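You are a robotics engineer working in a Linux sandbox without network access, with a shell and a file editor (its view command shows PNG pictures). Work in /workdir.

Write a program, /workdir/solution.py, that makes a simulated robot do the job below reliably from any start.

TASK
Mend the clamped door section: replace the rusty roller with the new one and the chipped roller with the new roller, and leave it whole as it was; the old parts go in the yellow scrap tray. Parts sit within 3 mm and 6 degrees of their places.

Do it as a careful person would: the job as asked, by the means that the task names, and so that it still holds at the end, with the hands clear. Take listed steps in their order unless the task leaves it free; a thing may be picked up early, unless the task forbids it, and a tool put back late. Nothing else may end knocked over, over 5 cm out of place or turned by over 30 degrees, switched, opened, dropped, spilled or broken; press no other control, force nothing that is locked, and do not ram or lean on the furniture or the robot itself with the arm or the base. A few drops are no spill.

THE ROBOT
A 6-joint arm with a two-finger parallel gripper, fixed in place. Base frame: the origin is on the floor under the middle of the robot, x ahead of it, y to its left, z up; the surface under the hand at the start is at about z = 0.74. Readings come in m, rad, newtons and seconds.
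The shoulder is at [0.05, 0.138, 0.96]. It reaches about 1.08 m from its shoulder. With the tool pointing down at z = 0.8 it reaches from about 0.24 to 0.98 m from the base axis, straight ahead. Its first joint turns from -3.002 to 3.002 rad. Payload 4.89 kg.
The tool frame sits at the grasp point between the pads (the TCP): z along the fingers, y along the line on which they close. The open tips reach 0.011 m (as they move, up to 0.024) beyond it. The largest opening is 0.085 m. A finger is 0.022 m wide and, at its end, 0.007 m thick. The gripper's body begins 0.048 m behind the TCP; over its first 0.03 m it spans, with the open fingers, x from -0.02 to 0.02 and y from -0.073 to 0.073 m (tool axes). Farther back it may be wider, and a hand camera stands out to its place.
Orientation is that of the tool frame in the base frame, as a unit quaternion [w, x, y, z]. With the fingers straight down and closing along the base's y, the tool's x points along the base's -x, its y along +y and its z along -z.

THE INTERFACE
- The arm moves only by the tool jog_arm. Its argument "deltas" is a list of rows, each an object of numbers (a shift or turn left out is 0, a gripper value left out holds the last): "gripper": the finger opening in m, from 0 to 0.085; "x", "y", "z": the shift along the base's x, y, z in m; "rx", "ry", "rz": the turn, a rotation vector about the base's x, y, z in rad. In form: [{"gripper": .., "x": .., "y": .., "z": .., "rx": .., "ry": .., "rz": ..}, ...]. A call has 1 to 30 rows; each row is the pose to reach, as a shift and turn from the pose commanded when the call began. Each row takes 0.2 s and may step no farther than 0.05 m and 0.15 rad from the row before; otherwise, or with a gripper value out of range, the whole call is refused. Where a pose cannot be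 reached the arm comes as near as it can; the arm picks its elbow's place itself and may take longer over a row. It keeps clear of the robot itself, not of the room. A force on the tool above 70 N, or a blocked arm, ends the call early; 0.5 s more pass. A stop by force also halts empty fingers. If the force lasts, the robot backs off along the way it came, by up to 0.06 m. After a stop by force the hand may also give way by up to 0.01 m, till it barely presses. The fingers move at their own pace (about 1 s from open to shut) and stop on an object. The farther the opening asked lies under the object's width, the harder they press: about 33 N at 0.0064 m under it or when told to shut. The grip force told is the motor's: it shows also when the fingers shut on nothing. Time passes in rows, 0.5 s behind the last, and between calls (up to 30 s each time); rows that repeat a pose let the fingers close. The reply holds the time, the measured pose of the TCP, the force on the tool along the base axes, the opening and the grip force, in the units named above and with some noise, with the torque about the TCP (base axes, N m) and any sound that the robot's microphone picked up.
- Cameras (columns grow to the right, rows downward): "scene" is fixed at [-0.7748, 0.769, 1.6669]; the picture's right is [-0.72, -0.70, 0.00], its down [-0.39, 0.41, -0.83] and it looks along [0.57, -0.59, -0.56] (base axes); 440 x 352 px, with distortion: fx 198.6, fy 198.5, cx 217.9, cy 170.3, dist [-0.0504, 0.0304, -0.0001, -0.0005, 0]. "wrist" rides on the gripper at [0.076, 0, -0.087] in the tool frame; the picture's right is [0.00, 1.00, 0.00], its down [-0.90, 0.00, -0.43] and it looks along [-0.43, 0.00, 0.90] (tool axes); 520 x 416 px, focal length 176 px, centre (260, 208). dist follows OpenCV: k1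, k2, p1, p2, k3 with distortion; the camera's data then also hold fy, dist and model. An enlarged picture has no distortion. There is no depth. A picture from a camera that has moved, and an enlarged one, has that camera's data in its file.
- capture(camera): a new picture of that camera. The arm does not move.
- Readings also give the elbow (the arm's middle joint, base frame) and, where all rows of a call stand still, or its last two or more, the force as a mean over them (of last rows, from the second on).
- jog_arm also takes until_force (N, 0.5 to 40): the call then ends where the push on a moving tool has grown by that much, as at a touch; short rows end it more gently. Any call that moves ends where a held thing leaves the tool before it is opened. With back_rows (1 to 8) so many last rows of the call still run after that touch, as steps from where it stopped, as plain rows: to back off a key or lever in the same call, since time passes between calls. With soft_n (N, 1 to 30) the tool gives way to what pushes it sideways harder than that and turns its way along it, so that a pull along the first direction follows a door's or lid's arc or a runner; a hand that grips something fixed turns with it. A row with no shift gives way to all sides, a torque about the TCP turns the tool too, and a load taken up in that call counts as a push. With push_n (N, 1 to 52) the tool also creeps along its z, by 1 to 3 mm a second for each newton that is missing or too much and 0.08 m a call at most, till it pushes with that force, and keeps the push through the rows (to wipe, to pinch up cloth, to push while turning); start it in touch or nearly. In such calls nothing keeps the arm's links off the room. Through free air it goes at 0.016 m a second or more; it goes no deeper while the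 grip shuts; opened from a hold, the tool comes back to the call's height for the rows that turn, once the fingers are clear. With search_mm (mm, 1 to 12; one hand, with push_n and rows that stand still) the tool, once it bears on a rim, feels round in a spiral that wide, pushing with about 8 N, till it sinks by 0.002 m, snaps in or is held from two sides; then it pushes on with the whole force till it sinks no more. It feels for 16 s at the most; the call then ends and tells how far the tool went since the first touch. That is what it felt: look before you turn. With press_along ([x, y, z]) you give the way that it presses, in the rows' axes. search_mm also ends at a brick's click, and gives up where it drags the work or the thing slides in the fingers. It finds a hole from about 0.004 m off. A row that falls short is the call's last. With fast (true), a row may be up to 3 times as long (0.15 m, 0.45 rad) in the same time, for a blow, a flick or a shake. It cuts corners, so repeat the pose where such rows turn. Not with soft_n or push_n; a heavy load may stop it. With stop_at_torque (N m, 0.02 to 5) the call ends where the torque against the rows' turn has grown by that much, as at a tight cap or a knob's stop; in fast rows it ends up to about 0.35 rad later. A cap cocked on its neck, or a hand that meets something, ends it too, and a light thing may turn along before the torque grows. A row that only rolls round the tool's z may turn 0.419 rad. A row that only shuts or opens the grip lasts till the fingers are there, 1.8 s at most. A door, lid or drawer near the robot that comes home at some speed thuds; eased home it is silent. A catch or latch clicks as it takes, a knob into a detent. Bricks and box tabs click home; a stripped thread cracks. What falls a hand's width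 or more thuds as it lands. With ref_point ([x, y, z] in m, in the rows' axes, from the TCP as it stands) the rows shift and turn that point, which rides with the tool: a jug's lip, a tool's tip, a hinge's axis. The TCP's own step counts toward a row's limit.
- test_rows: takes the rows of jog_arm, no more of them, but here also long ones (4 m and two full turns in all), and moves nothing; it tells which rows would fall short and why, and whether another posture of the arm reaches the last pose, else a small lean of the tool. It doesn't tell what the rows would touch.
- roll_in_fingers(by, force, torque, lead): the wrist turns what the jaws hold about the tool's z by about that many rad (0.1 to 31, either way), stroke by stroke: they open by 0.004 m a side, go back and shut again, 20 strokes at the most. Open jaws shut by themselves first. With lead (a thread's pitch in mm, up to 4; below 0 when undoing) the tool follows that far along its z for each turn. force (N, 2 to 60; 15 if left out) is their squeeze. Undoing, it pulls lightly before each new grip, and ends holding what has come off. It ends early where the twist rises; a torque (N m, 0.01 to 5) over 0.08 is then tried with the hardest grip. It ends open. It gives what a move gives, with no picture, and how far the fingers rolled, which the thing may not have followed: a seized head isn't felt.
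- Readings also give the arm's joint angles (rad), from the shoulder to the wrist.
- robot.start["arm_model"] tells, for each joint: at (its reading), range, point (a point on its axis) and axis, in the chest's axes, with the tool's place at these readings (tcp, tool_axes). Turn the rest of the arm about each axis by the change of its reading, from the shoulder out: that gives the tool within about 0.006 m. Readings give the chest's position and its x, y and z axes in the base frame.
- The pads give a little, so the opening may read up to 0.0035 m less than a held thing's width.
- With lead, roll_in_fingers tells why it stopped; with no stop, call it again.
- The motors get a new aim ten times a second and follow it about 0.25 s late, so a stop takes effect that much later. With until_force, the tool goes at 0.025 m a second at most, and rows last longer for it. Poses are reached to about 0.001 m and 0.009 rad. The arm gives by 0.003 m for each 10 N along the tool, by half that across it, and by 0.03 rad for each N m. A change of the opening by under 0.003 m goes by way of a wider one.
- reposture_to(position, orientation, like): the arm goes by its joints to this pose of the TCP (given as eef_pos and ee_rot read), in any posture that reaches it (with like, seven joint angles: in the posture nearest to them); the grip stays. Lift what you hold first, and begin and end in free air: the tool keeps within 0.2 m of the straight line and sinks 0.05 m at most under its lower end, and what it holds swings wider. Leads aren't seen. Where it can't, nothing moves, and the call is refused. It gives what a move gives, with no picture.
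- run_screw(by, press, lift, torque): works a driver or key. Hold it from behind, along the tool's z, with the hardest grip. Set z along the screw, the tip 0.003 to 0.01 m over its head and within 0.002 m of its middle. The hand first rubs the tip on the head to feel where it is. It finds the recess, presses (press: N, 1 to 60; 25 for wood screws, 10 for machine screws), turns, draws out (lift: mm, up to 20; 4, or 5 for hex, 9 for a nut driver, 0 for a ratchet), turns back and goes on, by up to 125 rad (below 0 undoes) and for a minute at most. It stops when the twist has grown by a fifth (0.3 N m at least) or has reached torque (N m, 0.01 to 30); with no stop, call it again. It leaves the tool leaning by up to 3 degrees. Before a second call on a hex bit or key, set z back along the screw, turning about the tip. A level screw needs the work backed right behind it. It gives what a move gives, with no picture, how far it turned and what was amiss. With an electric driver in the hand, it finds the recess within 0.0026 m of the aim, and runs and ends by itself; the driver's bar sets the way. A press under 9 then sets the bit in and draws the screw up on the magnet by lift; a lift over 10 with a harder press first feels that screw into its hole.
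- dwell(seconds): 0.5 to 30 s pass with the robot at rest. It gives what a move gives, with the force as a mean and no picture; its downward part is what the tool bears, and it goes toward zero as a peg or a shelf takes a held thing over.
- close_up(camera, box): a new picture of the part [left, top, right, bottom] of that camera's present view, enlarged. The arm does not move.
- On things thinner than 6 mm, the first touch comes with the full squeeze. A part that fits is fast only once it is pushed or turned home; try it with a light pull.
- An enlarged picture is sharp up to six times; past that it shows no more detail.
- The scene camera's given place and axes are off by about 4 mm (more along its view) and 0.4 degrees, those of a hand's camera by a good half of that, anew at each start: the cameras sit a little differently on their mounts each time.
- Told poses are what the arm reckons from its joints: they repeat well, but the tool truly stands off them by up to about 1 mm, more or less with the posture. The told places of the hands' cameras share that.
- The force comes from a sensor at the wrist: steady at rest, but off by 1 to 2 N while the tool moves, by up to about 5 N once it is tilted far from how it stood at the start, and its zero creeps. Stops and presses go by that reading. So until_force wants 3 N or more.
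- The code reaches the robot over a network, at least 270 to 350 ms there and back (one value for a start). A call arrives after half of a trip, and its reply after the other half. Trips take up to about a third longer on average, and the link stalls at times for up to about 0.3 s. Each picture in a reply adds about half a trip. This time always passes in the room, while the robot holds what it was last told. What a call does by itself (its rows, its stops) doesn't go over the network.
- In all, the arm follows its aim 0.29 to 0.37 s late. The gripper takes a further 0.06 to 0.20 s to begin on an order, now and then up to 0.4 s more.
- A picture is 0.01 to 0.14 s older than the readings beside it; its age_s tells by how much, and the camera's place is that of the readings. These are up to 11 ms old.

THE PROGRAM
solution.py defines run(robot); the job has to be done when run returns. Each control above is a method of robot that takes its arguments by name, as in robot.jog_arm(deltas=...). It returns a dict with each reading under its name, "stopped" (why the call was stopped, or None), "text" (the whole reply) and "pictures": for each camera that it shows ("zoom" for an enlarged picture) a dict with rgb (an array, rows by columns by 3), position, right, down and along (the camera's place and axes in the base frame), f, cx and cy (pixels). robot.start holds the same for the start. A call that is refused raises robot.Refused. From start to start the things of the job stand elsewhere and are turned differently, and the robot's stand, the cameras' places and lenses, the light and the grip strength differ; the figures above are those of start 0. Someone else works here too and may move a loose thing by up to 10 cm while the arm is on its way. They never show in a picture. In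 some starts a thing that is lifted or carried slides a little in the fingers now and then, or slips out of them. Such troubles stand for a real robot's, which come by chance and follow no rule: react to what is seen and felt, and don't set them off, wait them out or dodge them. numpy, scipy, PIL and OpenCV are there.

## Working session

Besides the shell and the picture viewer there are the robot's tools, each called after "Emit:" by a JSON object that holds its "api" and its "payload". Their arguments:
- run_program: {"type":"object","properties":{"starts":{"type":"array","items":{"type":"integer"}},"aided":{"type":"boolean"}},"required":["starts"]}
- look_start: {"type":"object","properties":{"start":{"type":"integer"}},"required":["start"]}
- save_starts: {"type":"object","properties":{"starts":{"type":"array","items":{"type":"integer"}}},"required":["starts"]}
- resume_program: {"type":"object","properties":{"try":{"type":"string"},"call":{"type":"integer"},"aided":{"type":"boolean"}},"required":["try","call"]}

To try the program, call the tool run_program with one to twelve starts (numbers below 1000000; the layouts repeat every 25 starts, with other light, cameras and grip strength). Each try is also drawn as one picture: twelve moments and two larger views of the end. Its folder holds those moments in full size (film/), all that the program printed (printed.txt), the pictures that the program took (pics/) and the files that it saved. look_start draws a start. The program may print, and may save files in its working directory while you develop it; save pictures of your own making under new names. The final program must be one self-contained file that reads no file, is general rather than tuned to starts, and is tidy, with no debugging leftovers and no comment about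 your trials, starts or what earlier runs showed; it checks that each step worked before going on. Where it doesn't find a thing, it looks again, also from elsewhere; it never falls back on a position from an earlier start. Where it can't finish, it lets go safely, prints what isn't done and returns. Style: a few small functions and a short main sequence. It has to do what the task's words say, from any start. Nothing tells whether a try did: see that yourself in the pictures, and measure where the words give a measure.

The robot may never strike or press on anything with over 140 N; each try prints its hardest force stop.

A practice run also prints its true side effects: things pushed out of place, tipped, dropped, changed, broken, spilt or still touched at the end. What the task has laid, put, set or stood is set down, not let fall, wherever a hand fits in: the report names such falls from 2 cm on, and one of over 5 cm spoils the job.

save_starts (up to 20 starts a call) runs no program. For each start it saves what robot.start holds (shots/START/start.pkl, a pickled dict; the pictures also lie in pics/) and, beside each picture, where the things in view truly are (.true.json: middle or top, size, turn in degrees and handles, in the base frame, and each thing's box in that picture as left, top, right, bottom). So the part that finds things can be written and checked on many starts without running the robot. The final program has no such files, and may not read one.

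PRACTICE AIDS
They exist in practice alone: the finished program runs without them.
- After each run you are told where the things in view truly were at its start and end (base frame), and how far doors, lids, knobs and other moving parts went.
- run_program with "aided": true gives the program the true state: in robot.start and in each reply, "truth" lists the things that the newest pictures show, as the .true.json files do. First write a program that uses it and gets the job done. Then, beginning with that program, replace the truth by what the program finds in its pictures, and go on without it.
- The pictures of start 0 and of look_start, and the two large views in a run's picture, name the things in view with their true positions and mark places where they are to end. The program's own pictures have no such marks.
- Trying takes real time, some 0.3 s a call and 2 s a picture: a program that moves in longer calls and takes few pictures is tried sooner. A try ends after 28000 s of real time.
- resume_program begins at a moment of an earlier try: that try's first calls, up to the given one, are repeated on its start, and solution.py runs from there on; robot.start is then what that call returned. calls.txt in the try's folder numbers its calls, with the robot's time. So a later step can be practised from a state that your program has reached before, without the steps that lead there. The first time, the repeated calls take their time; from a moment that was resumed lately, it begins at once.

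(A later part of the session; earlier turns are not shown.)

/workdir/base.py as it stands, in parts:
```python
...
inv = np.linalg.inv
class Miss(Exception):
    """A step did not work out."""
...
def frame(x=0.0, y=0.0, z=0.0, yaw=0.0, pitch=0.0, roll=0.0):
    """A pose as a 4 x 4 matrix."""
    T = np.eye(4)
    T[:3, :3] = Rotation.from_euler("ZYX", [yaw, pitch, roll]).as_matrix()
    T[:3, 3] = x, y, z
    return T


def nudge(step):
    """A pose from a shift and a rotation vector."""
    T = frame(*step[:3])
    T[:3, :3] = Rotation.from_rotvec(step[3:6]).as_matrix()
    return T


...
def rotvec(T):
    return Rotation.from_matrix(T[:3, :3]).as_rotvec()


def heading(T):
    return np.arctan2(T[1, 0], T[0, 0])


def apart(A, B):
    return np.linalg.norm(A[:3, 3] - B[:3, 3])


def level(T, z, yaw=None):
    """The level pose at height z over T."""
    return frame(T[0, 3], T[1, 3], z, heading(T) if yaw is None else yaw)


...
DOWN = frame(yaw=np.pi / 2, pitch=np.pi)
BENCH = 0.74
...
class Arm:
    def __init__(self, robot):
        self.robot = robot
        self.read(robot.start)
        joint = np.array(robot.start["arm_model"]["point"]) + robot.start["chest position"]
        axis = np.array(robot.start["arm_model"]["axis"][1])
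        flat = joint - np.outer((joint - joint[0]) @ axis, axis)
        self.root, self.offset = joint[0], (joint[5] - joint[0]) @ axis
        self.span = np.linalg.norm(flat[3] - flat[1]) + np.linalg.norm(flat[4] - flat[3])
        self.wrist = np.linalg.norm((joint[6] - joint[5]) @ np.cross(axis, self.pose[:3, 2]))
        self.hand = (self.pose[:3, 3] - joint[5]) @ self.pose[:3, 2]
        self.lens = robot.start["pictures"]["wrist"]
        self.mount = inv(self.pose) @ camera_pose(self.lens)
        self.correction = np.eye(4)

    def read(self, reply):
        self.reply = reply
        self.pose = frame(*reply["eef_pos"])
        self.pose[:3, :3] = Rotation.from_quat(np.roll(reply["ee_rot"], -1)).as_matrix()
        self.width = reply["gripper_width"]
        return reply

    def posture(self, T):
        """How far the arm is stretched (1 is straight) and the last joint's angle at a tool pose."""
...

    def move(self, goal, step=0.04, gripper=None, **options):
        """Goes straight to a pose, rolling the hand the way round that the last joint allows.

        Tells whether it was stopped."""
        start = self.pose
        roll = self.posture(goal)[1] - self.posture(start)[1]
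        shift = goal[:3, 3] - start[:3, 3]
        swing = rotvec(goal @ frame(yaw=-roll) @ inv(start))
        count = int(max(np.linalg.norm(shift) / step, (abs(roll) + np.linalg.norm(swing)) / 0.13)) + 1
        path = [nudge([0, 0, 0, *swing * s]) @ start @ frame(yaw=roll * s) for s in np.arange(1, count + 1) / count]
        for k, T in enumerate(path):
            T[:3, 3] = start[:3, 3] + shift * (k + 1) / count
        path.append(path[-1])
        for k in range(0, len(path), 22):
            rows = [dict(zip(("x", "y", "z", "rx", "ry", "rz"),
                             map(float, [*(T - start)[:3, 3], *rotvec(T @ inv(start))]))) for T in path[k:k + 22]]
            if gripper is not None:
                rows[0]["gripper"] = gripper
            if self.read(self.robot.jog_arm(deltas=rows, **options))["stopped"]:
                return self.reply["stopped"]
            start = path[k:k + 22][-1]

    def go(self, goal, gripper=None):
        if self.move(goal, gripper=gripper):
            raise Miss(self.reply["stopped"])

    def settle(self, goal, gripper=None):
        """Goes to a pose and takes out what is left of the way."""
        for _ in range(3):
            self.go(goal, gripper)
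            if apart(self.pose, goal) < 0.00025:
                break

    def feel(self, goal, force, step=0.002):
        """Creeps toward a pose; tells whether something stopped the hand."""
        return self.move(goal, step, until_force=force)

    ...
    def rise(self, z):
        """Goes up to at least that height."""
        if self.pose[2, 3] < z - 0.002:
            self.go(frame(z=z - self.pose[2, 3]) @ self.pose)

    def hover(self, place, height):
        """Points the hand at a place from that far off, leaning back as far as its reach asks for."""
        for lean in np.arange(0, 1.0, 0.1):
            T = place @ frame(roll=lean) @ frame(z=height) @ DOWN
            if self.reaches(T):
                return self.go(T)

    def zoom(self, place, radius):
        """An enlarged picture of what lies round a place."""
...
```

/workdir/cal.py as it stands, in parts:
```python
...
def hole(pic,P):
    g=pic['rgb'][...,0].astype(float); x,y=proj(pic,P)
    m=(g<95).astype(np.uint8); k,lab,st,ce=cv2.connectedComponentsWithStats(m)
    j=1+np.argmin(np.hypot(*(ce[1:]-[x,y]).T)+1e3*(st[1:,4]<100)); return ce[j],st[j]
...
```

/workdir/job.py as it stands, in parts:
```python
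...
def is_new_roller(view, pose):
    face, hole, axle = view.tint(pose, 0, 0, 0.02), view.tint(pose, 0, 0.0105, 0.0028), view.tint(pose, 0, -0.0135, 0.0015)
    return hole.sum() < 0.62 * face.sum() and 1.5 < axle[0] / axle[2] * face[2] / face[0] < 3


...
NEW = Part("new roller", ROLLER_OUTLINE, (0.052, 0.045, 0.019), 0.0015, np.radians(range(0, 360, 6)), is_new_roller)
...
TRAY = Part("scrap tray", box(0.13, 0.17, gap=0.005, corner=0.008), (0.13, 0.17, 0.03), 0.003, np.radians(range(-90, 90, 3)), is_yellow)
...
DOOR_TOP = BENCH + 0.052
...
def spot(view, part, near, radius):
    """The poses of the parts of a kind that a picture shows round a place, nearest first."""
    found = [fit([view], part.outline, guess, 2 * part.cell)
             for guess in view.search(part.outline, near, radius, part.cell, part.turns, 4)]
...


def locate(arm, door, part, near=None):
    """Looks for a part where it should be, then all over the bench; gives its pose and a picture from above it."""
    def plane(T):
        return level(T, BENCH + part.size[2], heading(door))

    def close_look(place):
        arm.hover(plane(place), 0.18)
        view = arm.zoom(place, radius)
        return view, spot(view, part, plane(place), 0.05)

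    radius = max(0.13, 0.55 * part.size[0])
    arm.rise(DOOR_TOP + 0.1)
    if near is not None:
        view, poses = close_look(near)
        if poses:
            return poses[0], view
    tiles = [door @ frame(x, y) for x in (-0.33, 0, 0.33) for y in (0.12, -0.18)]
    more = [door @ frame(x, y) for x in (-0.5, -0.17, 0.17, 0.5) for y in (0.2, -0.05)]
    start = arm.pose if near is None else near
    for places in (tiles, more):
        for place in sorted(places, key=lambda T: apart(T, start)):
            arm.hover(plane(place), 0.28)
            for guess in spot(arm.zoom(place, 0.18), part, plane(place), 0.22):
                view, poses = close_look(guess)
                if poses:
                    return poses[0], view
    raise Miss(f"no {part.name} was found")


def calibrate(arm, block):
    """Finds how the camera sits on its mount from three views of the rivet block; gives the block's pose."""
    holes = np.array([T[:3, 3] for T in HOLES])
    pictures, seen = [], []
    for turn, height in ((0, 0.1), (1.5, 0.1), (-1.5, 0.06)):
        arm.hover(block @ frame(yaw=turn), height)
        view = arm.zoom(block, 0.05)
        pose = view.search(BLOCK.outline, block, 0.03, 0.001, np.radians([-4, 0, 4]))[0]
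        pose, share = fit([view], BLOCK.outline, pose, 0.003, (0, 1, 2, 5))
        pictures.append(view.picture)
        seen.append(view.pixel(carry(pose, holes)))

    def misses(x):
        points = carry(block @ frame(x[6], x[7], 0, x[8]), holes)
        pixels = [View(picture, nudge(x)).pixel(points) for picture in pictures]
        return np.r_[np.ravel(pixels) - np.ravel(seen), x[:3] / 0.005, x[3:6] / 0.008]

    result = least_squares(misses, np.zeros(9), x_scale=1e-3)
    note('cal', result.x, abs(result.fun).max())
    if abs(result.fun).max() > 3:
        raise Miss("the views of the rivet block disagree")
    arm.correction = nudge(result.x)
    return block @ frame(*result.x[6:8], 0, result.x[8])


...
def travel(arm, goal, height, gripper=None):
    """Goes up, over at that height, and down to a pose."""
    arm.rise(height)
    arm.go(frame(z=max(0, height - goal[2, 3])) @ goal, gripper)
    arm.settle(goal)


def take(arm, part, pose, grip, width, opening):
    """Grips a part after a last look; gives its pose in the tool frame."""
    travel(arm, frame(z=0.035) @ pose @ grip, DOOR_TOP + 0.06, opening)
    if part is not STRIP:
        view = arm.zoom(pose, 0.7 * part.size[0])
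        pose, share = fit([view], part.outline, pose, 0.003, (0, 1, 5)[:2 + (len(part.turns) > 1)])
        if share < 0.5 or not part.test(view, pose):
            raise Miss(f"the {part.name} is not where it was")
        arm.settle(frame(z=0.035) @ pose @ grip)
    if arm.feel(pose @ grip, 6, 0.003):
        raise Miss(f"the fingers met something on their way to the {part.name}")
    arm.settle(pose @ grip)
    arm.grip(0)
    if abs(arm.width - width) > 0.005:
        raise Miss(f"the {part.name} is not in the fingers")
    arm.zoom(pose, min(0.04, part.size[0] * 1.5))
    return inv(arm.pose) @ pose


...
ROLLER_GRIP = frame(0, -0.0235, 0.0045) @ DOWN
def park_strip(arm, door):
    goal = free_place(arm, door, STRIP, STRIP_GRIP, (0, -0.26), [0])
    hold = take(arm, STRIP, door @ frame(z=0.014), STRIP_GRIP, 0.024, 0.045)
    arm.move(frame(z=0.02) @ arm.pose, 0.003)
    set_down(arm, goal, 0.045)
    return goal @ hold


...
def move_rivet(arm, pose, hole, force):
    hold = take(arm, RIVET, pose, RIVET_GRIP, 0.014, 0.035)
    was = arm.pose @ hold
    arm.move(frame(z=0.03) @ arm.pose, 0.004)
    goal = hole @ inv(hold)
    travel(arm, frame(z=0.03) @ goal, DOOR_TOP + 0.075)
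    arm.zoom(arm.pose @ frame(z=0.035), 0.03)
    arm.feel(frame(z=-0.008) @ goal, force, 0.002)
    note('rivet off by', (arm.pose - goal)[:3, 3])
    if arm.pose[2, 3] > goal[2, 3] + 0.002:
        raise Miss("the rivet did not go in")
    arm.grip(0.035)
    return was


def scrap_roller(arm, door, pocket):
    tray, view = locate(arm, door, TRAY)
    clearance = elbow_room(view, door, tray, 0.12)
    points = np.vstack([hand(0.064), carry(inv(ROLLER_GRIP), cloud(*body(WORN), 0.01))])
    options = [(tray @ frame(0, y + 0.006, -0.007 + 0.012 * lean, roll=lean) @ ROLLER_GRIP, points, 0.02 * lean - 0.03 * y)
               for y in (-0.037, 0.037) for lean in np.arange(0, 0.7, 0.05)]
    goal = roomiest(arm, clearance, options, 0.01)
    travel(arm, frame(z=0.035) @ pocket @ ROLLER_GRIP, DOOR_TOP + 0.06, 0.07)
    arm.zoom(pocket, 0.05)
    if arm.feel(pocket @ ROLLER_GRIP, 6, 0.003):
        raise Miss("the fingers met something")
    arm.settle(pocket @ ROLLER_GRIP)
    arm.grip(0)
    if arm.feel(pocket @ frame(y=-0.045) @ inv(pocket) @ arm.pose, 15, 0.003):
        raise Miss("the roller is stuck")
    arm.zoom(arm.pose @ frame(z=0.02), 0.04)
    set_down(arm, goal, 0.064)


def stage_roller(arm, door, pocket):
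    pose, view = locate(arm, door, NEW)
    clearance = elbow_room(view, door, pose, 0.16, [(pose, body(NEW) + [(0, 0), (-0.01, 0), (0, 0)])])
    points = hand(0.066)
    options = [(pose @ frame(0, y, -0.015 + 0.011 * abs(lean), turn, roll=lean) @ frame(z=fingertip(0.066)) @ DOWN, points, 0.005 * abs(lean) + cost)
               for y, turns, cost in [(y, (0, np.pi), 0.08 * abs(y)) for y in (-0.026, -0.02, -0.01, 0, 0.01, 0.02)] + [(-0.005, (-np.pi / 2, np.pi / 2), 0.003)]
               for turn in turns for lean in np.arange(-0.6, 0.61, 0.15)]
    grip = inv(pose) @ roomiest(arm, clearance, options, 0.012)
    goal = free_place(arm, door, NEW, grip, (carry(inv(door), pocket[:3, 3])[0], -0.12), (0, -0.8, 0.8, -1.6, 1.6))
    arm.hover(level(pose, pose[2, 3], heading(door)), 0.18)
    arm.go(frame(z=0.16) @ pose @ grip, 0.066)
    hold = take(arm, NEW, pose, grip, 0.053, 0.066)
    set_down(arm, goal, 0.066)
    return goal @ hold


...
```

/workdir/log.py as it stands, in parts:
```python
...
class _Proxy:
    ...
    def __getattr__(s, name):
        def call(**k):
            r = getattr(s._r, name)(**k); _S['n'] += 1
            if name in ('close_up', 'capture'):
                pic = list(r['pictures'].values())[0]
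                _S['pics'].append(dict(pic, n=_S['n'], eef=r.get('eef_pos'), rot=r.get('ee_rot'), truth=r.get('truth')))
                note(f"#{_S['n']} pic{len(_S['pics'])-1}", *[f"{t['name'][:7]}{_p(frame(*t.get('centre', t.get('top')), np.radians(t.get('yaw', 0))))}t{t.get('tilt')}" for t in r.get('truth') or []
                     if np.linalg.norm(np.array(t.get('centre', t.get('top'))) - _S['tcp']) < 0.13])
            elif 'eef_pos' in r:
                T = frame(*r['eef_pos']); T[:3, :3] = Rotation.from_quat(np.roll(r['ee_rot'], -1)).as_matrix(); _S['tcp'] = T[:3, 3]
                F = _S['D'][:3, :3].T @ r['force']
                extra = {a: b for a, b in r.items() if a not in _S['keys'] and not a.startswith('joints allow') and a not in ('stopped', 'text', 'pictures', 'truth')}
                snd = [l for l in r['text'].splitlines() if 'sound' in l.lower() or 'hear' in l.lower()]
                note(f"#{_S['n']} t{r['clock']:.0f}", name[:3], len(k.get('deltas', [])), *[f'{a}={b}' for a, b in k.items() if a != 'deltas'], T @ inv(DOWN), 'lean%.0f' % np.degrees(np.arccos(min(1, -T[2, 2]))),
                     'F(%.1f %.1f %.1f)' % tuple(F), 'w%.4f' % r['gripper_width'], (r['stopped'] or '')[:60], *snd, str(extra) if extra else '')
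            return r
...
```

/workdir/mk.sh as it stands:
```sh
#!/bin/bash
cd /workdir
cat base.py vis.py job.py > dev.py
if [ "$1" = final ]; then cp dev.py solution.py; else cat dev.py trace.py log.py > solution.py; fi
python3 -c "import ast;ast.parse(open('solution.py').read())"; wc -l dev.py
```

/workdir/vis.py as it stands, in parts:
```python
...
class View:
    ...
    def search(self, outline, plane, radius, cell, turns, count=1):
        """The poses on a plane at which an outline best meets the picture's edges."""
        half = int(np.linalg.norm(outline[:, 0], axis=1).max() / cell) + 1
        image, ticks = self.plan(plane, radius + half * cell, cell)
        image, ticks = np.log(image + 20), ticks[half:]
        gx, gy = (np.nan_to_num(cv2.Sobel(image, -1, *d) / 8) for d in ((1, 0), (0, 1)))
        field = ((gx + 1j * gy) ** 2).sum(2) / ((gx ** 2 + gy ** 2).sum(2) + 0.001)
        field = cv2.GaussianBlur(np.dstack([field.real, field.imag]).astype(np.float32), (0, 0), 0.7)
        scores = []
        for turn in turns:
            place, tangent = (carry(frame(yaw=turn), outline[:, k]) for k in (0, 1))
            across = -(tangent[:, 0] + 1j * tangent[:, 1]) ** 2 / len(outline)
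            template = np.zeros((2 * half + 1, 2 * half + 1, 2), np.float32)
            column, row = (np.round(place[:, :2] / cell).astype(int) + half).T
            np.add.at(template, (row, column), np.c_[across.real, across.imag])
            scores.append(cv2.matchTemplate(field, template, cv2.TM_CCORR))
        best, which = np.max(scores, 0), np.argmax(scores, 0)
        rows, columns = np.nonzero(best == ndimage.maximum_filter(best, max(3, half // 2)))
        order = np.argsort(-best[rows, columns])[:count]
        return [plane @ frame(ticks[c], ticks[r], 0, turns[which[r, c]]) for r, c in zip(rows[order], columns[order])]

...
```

View /workdir/v/m.png

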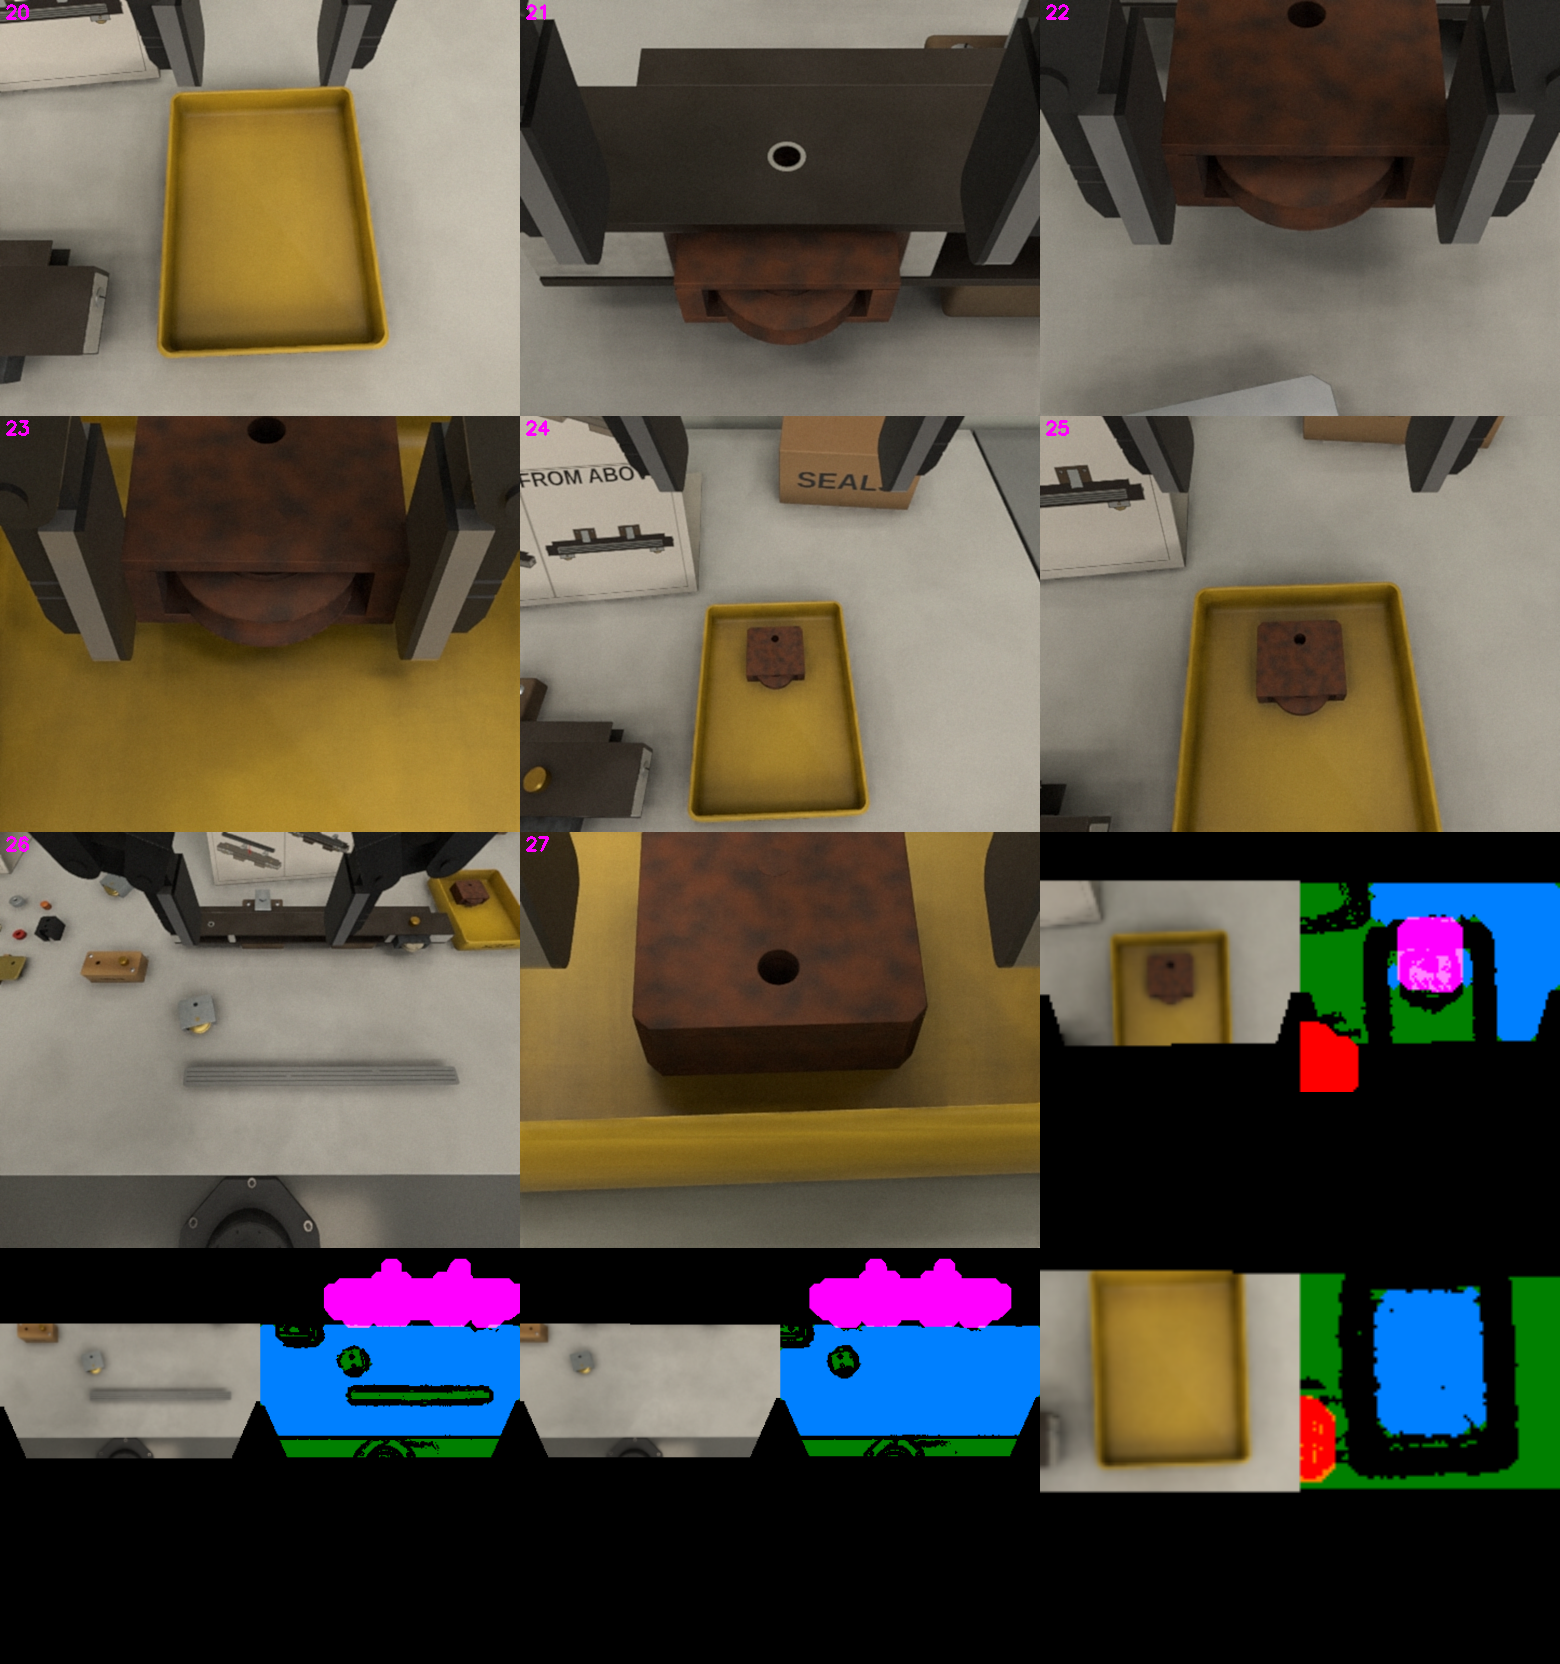

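```bash
cd /workdir; cat base.py vis.py > solution.py; cat >> solution.py <<'EOF'
def run(robot):
    a=Arm(robot); f=open('o.txt','w')
    a.move(frame(0.55,0.45,0.9,-0.785)@DOWN); p0=a.pose
    def show(tag):
        print(tag,np.round((a.pose-p0)[:3,3]*1000,2),np.round(np.degrees(rotvec(a.pose@inv(p0))),2),a.reply['joint angles'],file=f)
    for k in range(3): a.read(robot.jog_arm(deltas=[{},{}])); show('0')
    for k in range(14): a.read(robot.jog_arm(deltas=[{'z':0.0002}]*2)); show('z')
    for k in range(14): a.read(robot.jog_arm(deltas=[{'x':0.0002}]*2)); show('x')
    for k in range(4):
        a.read(robot.jog_arm(deltas=[{'y':0.02}]*2)); show('+y'); a.read(robot.jog_arm(deltas=[{'y':-0.02}]*2)); show('-y')
    for k in range(8): a.read(robot.jog_arm(deltas=[{'x':0.003,'y':0.003}]*2,until_force=5)); show('f')
    a.move(frame(z=-0.11)@a.pose); a.move(frame(z=-0.04)@a.pose,0.002,until_force=4); print(a.reply['text'],file=f); print(a.reply.keys(),file=f)
    a.move(frame(z=0.1)@a.pose)
EOF
```

```text
(no output)
```

Emit:
{"api": "run_program", "payload": {"starts": [113]}}

```text
start 113: the program ran to its end; ended at 74 s after 51 calls; force stops 1, the hardest at 70 N; side effects: none; picture: runs/014_start113/film.png
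truly, at the start (base frame, m): new roller middle [0.438, 0.792, 0.749], turned -75.0 degrees; new roller middle [0.379, 0.466, 0.749], turned -32.0 degrees; cover strip middle [0.605, 0.435, 0.799], turned -45.0 degrees; rusty roller middle [0.48, 0.544, 0.777], turned -45.0 degrees; chipped roller middle [0.714, 0.311, 0.777], turned -45.0 degrees; yellow scrap tray top [0.881, 0.251, 0.744], turned -43.0 degrees; chipped roller wheel middle [0.704, 0.301, 0.777], turned to 0.0 degrees (shut 0.0, open 360.0)
truly, at the end (base frame, m): new roller middle [0.438, 0.792, 0.749], turned -75.0 degrees; new roller middle [0.379, 0.466, 0.749], turned -32.0 degrees; cover strip middle [0.605, 0.435, 0.799], turned -45.0 degrees; rusty roller middle [0.48, 0.544, 0.777], turned -45.0 degrees; chipped roller middle [0.714, 0.311, 0.777], turned -45.0 degrees; yellow scrap tray top [0.881, 0.251, 0.744], turned -43.0 degrees; rusty roller wheel middle [0.471, 0.535, 0.777], turned to 0.0 degrees (shut 0.0, open 360.0); chipped roller wheel middle [0.704, 0.301, 0.777], turned to 0.0 degrees (shut 0.0, open 360.0); leaflet middle [0.795, 0.593, 0.875], turned -39.0 degrees; new roller wheel middle [0.372, 0.455, 0.749], turned to 0.0 degrees (shut 0.0, open 360.0); new roller wheel middle [0.425, 0.788, 0.749], turned to 0.0 degrees (shut 0.0, open 360.0); yellow scrap tray middle [0.881, 0.251, 0.755], turned -43.0 degrees; end block middle [0.29, 0.779, 0.752], turned -42.0 degrees; grease tub middle [0.481, 0.891, 0.775], turned -33.0 degrees
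truly, parts that move: chipped roller wheel turns from 0 (shut) to 360 (open) degrees: 0 at the start, 0 to 0 on the way, 0 at the end; rusty roller wheel turns from 0 (shut) to 360 (open) degrees: 0 at the start, 0 to 0 on the way, 0 at the end; new roller wheel turns from 0 (shut) to 360 (open) degrees: 0 at the start, 0 to 0 on the way, 0 at the end; new roller wheel turns from 0 (shut) to 360 (open) degrees: 0 at the start, 0 to 0 on the way, 0 at the end; new roller wheel turns from 0 (shut) to 360 (open) degrees: 0 at the start, 0 to 0 on the way, 0 at the end
```

```bash
cd /workdir; cat runs/014_start113/o.txt
```

```text
0 [ 0.3 -0.3  0.1] [ 0.04 -0.11  0.  ] [0.541, 0.511, 0.0, 1.56, 2.07, 1.574, -0.244]
0 [ 0.3 -0.3  0.1] [ 0.04 -0.11  0.  ] [0.541, 0.511, 0.0, 1.56, 2.07, 1.574, -0.244]
0 [ 0.3 -0.3  0.1] [ 0.04 -0.11  0.  ] [0.541, 0.511, 0.0, 1.56, 2.07, 1.574, -0.244]
z [ 0.3 -0.3  0.1] [ 0.04 -0.11  0.  ] [0.541, 0.511, 0.0, 1.56, 2.07, 1.574, -0.244]
z [ 0.3 -0.3  0.1] [ 0.04 -0.11  0.  ] [0.541, 0.511, 0.0, 1.56, 2.07, 1.574, -0.244]
z [ 0.3 -0.3  0.1] [ 0.04 -0.11  0.  ] [0.541, 0.511, 0.0, 1.56, 2.07, 1.574, -0.244]
z [ 0.3 -0.3  0.1] [ 0.04 -0.11  0.  ] [0.541, 0.511, 0.0, 1.56, 2.07, 1.574, -0.244]
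z [ 0.2 -0.1  1.3] [ 0.04 -0.11  0.  ] [0.541, 0.51, 0.0, 1.56, 2.068, 1.574, -0.244]
z [ 0.2 -0.1  1.2] [ 0.04 -0.11  0.  ] [0.541, 0.51, 0.0, 1.56, 2.068, 1.574, -0.244]
z [ 0.2 -0.1  1.2] [ 0.04 -0.11  0.  ] [0.541, 0.51, 0.0, 1.56, 2.068, 1.574, -0.244]
z [ 0.2 -0.1  1.2] [ 0.04 -0.11  0.  ] [0.541, 0.51, 0.0, 1.56, 2.068, 1.574, -0.244]
z [ 0.2 -0.1  1.2] [ 0.04 -0.11  0.  ] [0.541, 0.51, 0.0, 1.56, 2.068, 1.574, -0.244]
z [ 0.2 -0.1  2.1] [ 0.04 -0.11  0.  ] [0.541, 0.51, 0.0, 1.559, 2.066, 1.574, -0.244]
z [ 0.1 -0.1  2.1] [ 0.04 -0.11  0.  ] [0.541, 0.51, 0.0, 1.559, 2.066, 1.574, -0.244]
z [ 0.1 -0.1  2.1] [ 0.04 -0.11  0.  ] [0.541, 0.51, 0.0, 1.559, 2.066, 1.574, -0.244]
z [ 0.1 -0.1  2.1] [ 0.04 -0.11  0.  ] [0.541, 0.51, 0.0, 1.559, 2.066, 1.574, -0.244]
z [ 0.1 -0.1  2.1] [ 0.04 -0.11  0.  ] [0.541, 0.51, 0.0, 1.559, 2.066, 1.574, -0.244]
x [ 0.1 -0.1  2.1] [ 0.04 -0.11  0.  ] [0.541, 0.51, 0.0, 1.559, 2.066, 1.574, -0.244]
x [1.  0.6 3.1] [ 0.04 -0.11  0.  ] [0.541, 0.51, 0.0, 1.553, 2.063, 1.574, -0.244]
x [1.  0.6 3.1] [ 0.04 -0.11  0.  ] [0.541, 0.51, 0.0, 1.553, 2.063, 1.574, -0.244]
x [1.  0.6 3.1] [ 0.04 -0.11  0.  ] [0.541, 0.51, 0.0, 1.553, 2.063, 1.574, -0.244]
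x [ 1.7 -0.3  3. ] [ 0.04 -0.11  0.  ] [0.539, 0.51, 0.0, 1.553, 2.063, 1.574, -0.246]
x [ 1.7 -0.4  3. ] [ 0.04 -0.11  0.  ] [0.539, 0.51, 0.0, 1.553, 2.063, 1.574, -0.246]
x [ 1.7 -0.4  3. ] [ 0.04 -0.11  0.  ] [0.539, 0.51, 0.0, 1.553, 2.063, 1.574, -0.246]
x [ 1.7 -0.4  3. ] [ 0.04 -0.11  0.  ] [0.539, 0.51, 0.0, 1.553, 2.063, 1.574, -0.246]
x [2.3 0.6 3.3] [ 0.04 -0.11  0.  ] [0.541, 0.513, 0.0, 1.55, 2.061, 1.574, -0.244]
x [2.3 0.6 3.2] [ 0.04 -0.11  0.  ] [0.541, 0.513, 0.0, 1.55, 2.061, 1.574, -0.244]
x [2.3 0.5 3.3] [ 0.04 -0.11  0.  ] [0.541, 0.513, 0.0, 1.55, 2.061, 1.574, -0.244]
x [2.3 0.6 3.2] [ 0.04 -0.11  0.  ] [0.541, 0.513, 0.0, 1.55, 2.061, 1.574, -0.244]
x [ 3.2 -0.4  3.2] [ 0.04 -0.11  0.  ] [0.539, 0.513, 0.0, 1.55, 2.061, 1.574, -0.246]
x [ 3.2 -0.3  3.2] [ 0.04 -0.11  0.  ] [0.539, 0.513, 0.0, 1.55, 2.061, 1.574, -0.246]
+y [ 3.1 20.3  2.5] [ 0. -0. -0.] [0.565, 0.543, 0.0, 1.503, 2.044, 1.574, -0.22]
-y [3.4 0.4 3. ] [ 0.15 -0.06  0.  ] [0.539, 0.513, 0.0, 1.55, 2.065, 1.573, -0.246]
+y [ 3.1 20.2  2.5] [ 0.15 -0.06  0.  ] [0.565, 0.543, 0.0, 1.504, 2.047, 1.573, -0.22]
-y [3.6 0.4 2.6] [ 0.15 -0.06  0.  ] [0.539, 0.513, 0.0, 1.552, 2.066, 1.573, -0.246]
+y [ 3.1 20.3  2.7] [ 0.15 -0.06  0.  ] [0.565, 0.543, 0.0, 1.504, 2.046, 1.573, -0.22]
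-y [2.9 0.4 3. ] [ 0.15 -0.06  0.  ] [0.539, 0.513, 0.0, 1.552, 2.066, 1.573, -0.246]
+y [ 3.4 20.4  2.6] [ 0.15 -0.06  0.  ] [0.565, 0.543, 0.0, 1.504, 2.047, 1.573, -0.22]
-y [3.2 0.6 2.6] [ 0.15 -0.06  0.  ] [0.539, 0.513, 0.0, 1.552, 2.066, 1.573, -0.246]
f [6.1 3.3 2.5] [ 0.15 -0.06  0.  ] [0.541, 0.522, 0.0, 1.538, 2.059, 1.573, -0.244]
f [9.1 6.2 2.5] [ 0.15 -0.06  0.  ] [0.543, 0.531, 0.0, 1.524, 2.054, 1.573, -0.243]
f [12.   8.8  2.6] [ 0.15 -0.06  0.  ] [0.543, 0.539, 0.0, 1.51, 2.049, 1.573, -0.243]
f [15.1 12.   2.8] [ 0.15 -0.06  0.  ] [0.545, 0.548, 0.0, 1.494, 2.042, 1.573, -0.241]
f [17.9 14.9  2.7] [ 0.15 -0.06  0.  ] [0.546, 0.559, 0.0, 1.478, 2.037, 1.573, -0.239]
f [20.9 17.7  2.7] [ 0.15 -0.06  0.  ] [0.548, 0.565, 0.0, 1.464, 2.032, 1.573, -0.237]
f [24.1 20.6  2.8] [ 0.15 -0.06  0.  ] [0.548, 0.574, 0.0, 1.45, 2.026, 1.573, -0.237]
f [27.2 23.7  2.8] [ 0.15 -0.06  0.  ] [0.55, 0.585, 0.0, 1.433, 2.019, 1.573, -0.236]
clock: 71.7
eef_pos: [0.5767, 0.4746, 0.8174]
ee_rot: [-0.002, -0.383, 0.924, -0.001]
force: [-1.3, -0.9, 2.2]
torque: [0.13, -0.13, 0.04]
gripper_width: 0.0852
finger_force: 0.7
joint angles: [0.552, 0.691, 0.0, 1.499, 2.185, 1.573, -0.234]
elbow: [0.2869, 0.148, 1.2881]
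joints allow a turn about the tool's z of: [3.142, -2.793]
chest position: [0.0001, 0.0, 0.9599]
chest axes: [[1.0, 0.0, 0.0001], [0.0, 1.0, 0.0], [-0.0001, 0.0, 1.0]]
stops so far: 1, the hardest at 70 N
stopped in row 3: the force on the tool changed by as much as was asked; the commanded pose now lies on the row's line, as far along as the tool got
dict_keys(['stopped', 'text', 'clock', 'eef_pos', 'ee_rot', 'force', 'torque', 'gripper_width', 'finger_force', 'joint angles', 'elbow', "joints allow a turn about the tool's z of", 'chest position', 'chest axes', 'stops so far', 'stopped in row 3', 'pictures'])
```

```bash
cd /workdir; python3 - <<'EOF'
s=open('base.py').read()
a=s.index("    def move(self, goal"); b=s.index("    def feel(")
s=s[:a]+'''    def move(self, goal, step=0.04, gripper=None, **options):
        """Goes straight to a pose, rolling the hand the way round that the last joint allows; tells what stopped it."""
        start = self.aim
        roll = self.posture(goal)[1] - self.posture(start)[1]
        shift = goal[:3, 3] - start[:3, 3]
        swing = rotvec(goal @ frame(yaw=-roll) @ inv(start))
        count = int(max(np.linalg.norm(shift) / step, (abs(roll) + np.linalg.norm(swing)) / 0.13)) + 1
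        path = [nudge([0, 0, 0, *swing * s]) @ start @ frame(yaw=roll * s) for s in np.arange(1, count + 1) / count]
        for k, T in enumerate(path):
            T[:3, 3] = start[:3, 3] + shift * (k + 1) / count
        path.append(path[-1])
        for leg in (path[k:k + 22] for k in range(0, len(path), 22)):
            rows = [dict(zip(("x", "y", "z", "rx", "ry", "rz"), map(float, [*(T - self.aim)[:3, 3], *rotvec(T @ inv(self.aim))])))
                    for T in leg]
            if gripper is not None:
                rows[0]["gripper"] = gripper
            stopped = self.read(self.robot.jog_arm(deltas=rows, **options))["stopped"]
            self.aim = leg[-1]
            if stopped or apart(self.aim, self.pose) > 0.01:
                self.aim = self.pose
                return stopped or "the arm fell short"
        # Rows count from the commanded pose, which is not told: the readings pull its estimate along.
        lag = inv(self.aim) @ self.pose
        self.aim = self.aim @ nudge(0.35 * np.r_[lag[:3, 3], rotvec(lag)])

    def go(self, goal, gripper=None):
        stopped = self.move(goal, gripper=gripper)
        if stopped:
            raise Miss(stopped)

'''+s[b:]
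s=s.replace("""        self.read(robot.start)
        joint""","""        self.read(robot.start)
        self.aim = self.pose
        joint""")
s=s.replace("self.go(frame(z=z - self.pose[2, 3]) @ self.pose)","self.go(frame(z=z - self.aim[2, 3]) @ self.aim)")
open('base.py','w').write(s)

s=open('vis.py').read()
s=s.replace("ndimage.maximum_filter(best, max(3, half // 2))","ndimage.maximum_filter(best, int(1.5 * half))")
open('vis.py','w').write(s)

s=open('job.py').read()
s=s.replace("    return hole.sum() < 0.62 * face.sum() and 1.5 <","    return face.max() < 1.4 * face.min() and hole.sum() < 0.62 * face.sum() and 1.5 <")
a=s.index("def locate("); b=s.index("def calibrate(")
s=s[:a]+'''def locate(arm, door, part, near):
    """Looks for a part near a place, then all over the bench; gives its pose and a picture from just above it."""
    close, high = 0.18, 0.28
    looks = [(near, close)]
    for grid in (product((-0.33, 0, 0.33), (0.12, -0.18)), product((-0.5, -0.17, 0.17, 0.5), (0.2, -0.05))):
        looks += sorted(((door @ frame(x, y), high) for x, y in grid), key=lambda look: apart(look[0], near))
    arm.rise(DOOR_TOP + 0.1)
    for place, height in looks:
        for _ in range(3):
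            place = level(place, BENCH + part.size[2], heading(door))
            arm.hover(place, height)
            view = arm.zoom(place, max(0.7 * height, 0.55 * part.size[0]))
            poses = spot(view, part, place, 0.7 * height)
            if not poses:
                break
            if height == close and apart(poses[0], place) < 0.03:
                return poses[0], view
            place, height = poses[0], close
    raise Miss(f"no {part.name} was found")


'''+s[b:]
s=s.replace("    arm.settle(goal)\n","    arm.go(goal)\n").replace("        arm.settle(frame(z=0.035) @ pose @ grip)\n","        arm.go(frame(z=0.03) @ pose @ grip)\n").replace("    arm.settle(pose @ grip)\n","").replace("    arm.settle(pocket @ ROLLER_GRIP)\n","")
s=s.replace("locate(arm, door, TRAY)","locate(arm, door, TRAY, door @ frame(0.33))").replace("locate(arm, door, NEW)","locate(arm, door, NEW, door @ frame(-0.26, 0.09))")
s=s.replace("0.02 * lean - 0.03 * y","0.1 * lean - 0.03 * y")
s=s.replace("""    travel(arm, frame(z=0.035) @ pose @ grip, DOOR_TOP + 0.06, opening)""","""    travel(arm, frame(z=0.035) @ pose @ grip, DOOR_TOP + 0.06, opening)""")
s=s.replace("arm.zoom(pose, min(0.04, part.size[0] * 1.5))","arm.zoom(pose, min(0.04, part.size[0] * 2))")
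s=s.replace("frame(z=0.02) @ arm.pose","frame(z=0.02) @ arm.aim").replace("frame(z=0.03) @ arm.pose","frame(z=0.03) @ arm.aim").replace("inv(pocket) @ arm.pose, 15","inv(pocket) @ arm.aim, 15")
open('job.py','w').write(s)
s=open('log.py').read()
s=s.replace("not a.startswith('joints allow')","not a.startswith(('joints allow', 'stop', 'mean', 'heard'))")
open('log.py','w').write(s)
EOF
./mk.sh
```

```text
642 dev.py
```

Emit:
{"api": "run_program", "payload": {"starts": [113], "aided": true}}

```text
start 113: the program ran to its end; ended at 407 s after 197 calls; force stops 0; side effects: wr roller is still touched; picture: runs/015_start113/film.png
truly, at the start (base frame, m): new roller middle [0.438, 0.792, 0.749], turned -75.0 degrees; new roller middle [0.379, 0.466, 0.749], turned -32.0 degrees; cover strip middle [0.605, 0.435, 0.799], turned -45.0 degrees; rusty roller middle [0.48, 0.544, 0.777], turned -45.0 degrees; chipped roller middle [0.714, 0.311, 0.777], turned -45.0 degrees; yellow scrap tray top [0.881, 0.251, 0.744], turned -43.0 degrees; chipped roller wheel middle [0.704, 0.301, 0.777], turned to 0.0 degrees (shut 0.0, open 360.0)
truly, at the end (base frame, m): new roller middle [0.691, 0.289, 0.777], turned -45.0 degrees; cover strip middle [0.442, 0.272, 0.747], turned -45.0 degrees; rusty roller middle [0.907, 0.281, 0.753], turned -43.0 degrees; chipped roller middle [0.855, 0.224, 0.753], turned -43.0 degrees; yellow scrap tray top [0.881, 0.251, 0.744], turned -43.0 degrees; new roller wheel middle [0.681, 0.279, 0.777], turned to 0.2 degrees (shut 0.0, open 360.0); chipped roller wheel middle [0.846, 0.214, 0.753], turned to 0.0 degrees (shut 0.0, open 360.0); yellow scrap tray middle [0.881, 0.251, 0.755], turned -43.0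 degrees; leaflet middle [0.795, 0.593, 0.875], turned -39.0 degrees
truly, parts that move: chipped roller wheel turns from 0 (shut) to 360 (open) degrees: 0 at the start, 0 to 0 on the way, 0 at the end; rusty roller wheel turns from 0 (shut) to 360 (open) degrees: 0 at the start, 0 to 0 on the way, 0 at the end; new roller wheel turns from 0 (shut) to 360 (open) degrees: 0 at the start, 0 to 38.7 on the way, 0.2 at the end; new roller wheel turns from 0 (shut) to 360 (open) degrees: 0 at the start, 0 to 0 on the way, 0 at the end; new roller wheel turns from 0 (shut) to 360 (open) degrees: 0 at the start, 0 to 0 on the way, 0 at the end; new roller wheel turns from 0 (shut) to 360 (open) degrees: 0 at the start, 0 to 0 on the way, 0 at the end; new roller wheel turns from 0 (shut) to 360 (open) degrees: 0 at the start, 0 to 0 on the way, 0 at the end; new roller wheel turns from 0 (shut) to 360 (open) degrees: 19.5 at the start, 19.5 to 19.5 on the way, 19.5 at the end
CRASH ), pocket)
    ~~~~~~~~~~~~~^^^^^^^^^^^^^^^^^^^^^^^^^^^^^^^^^^^^^^^^^^^^^^^^^^^^
  File "solution.py", line 684, in g
    try: r = f(*a, **k)
             ~^^^^^^^^^
  File "solution.py", line 624, in insert_roller
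    raise Miss("the roller did not go in")
<run_path>.Miss: the roller did not go in
```

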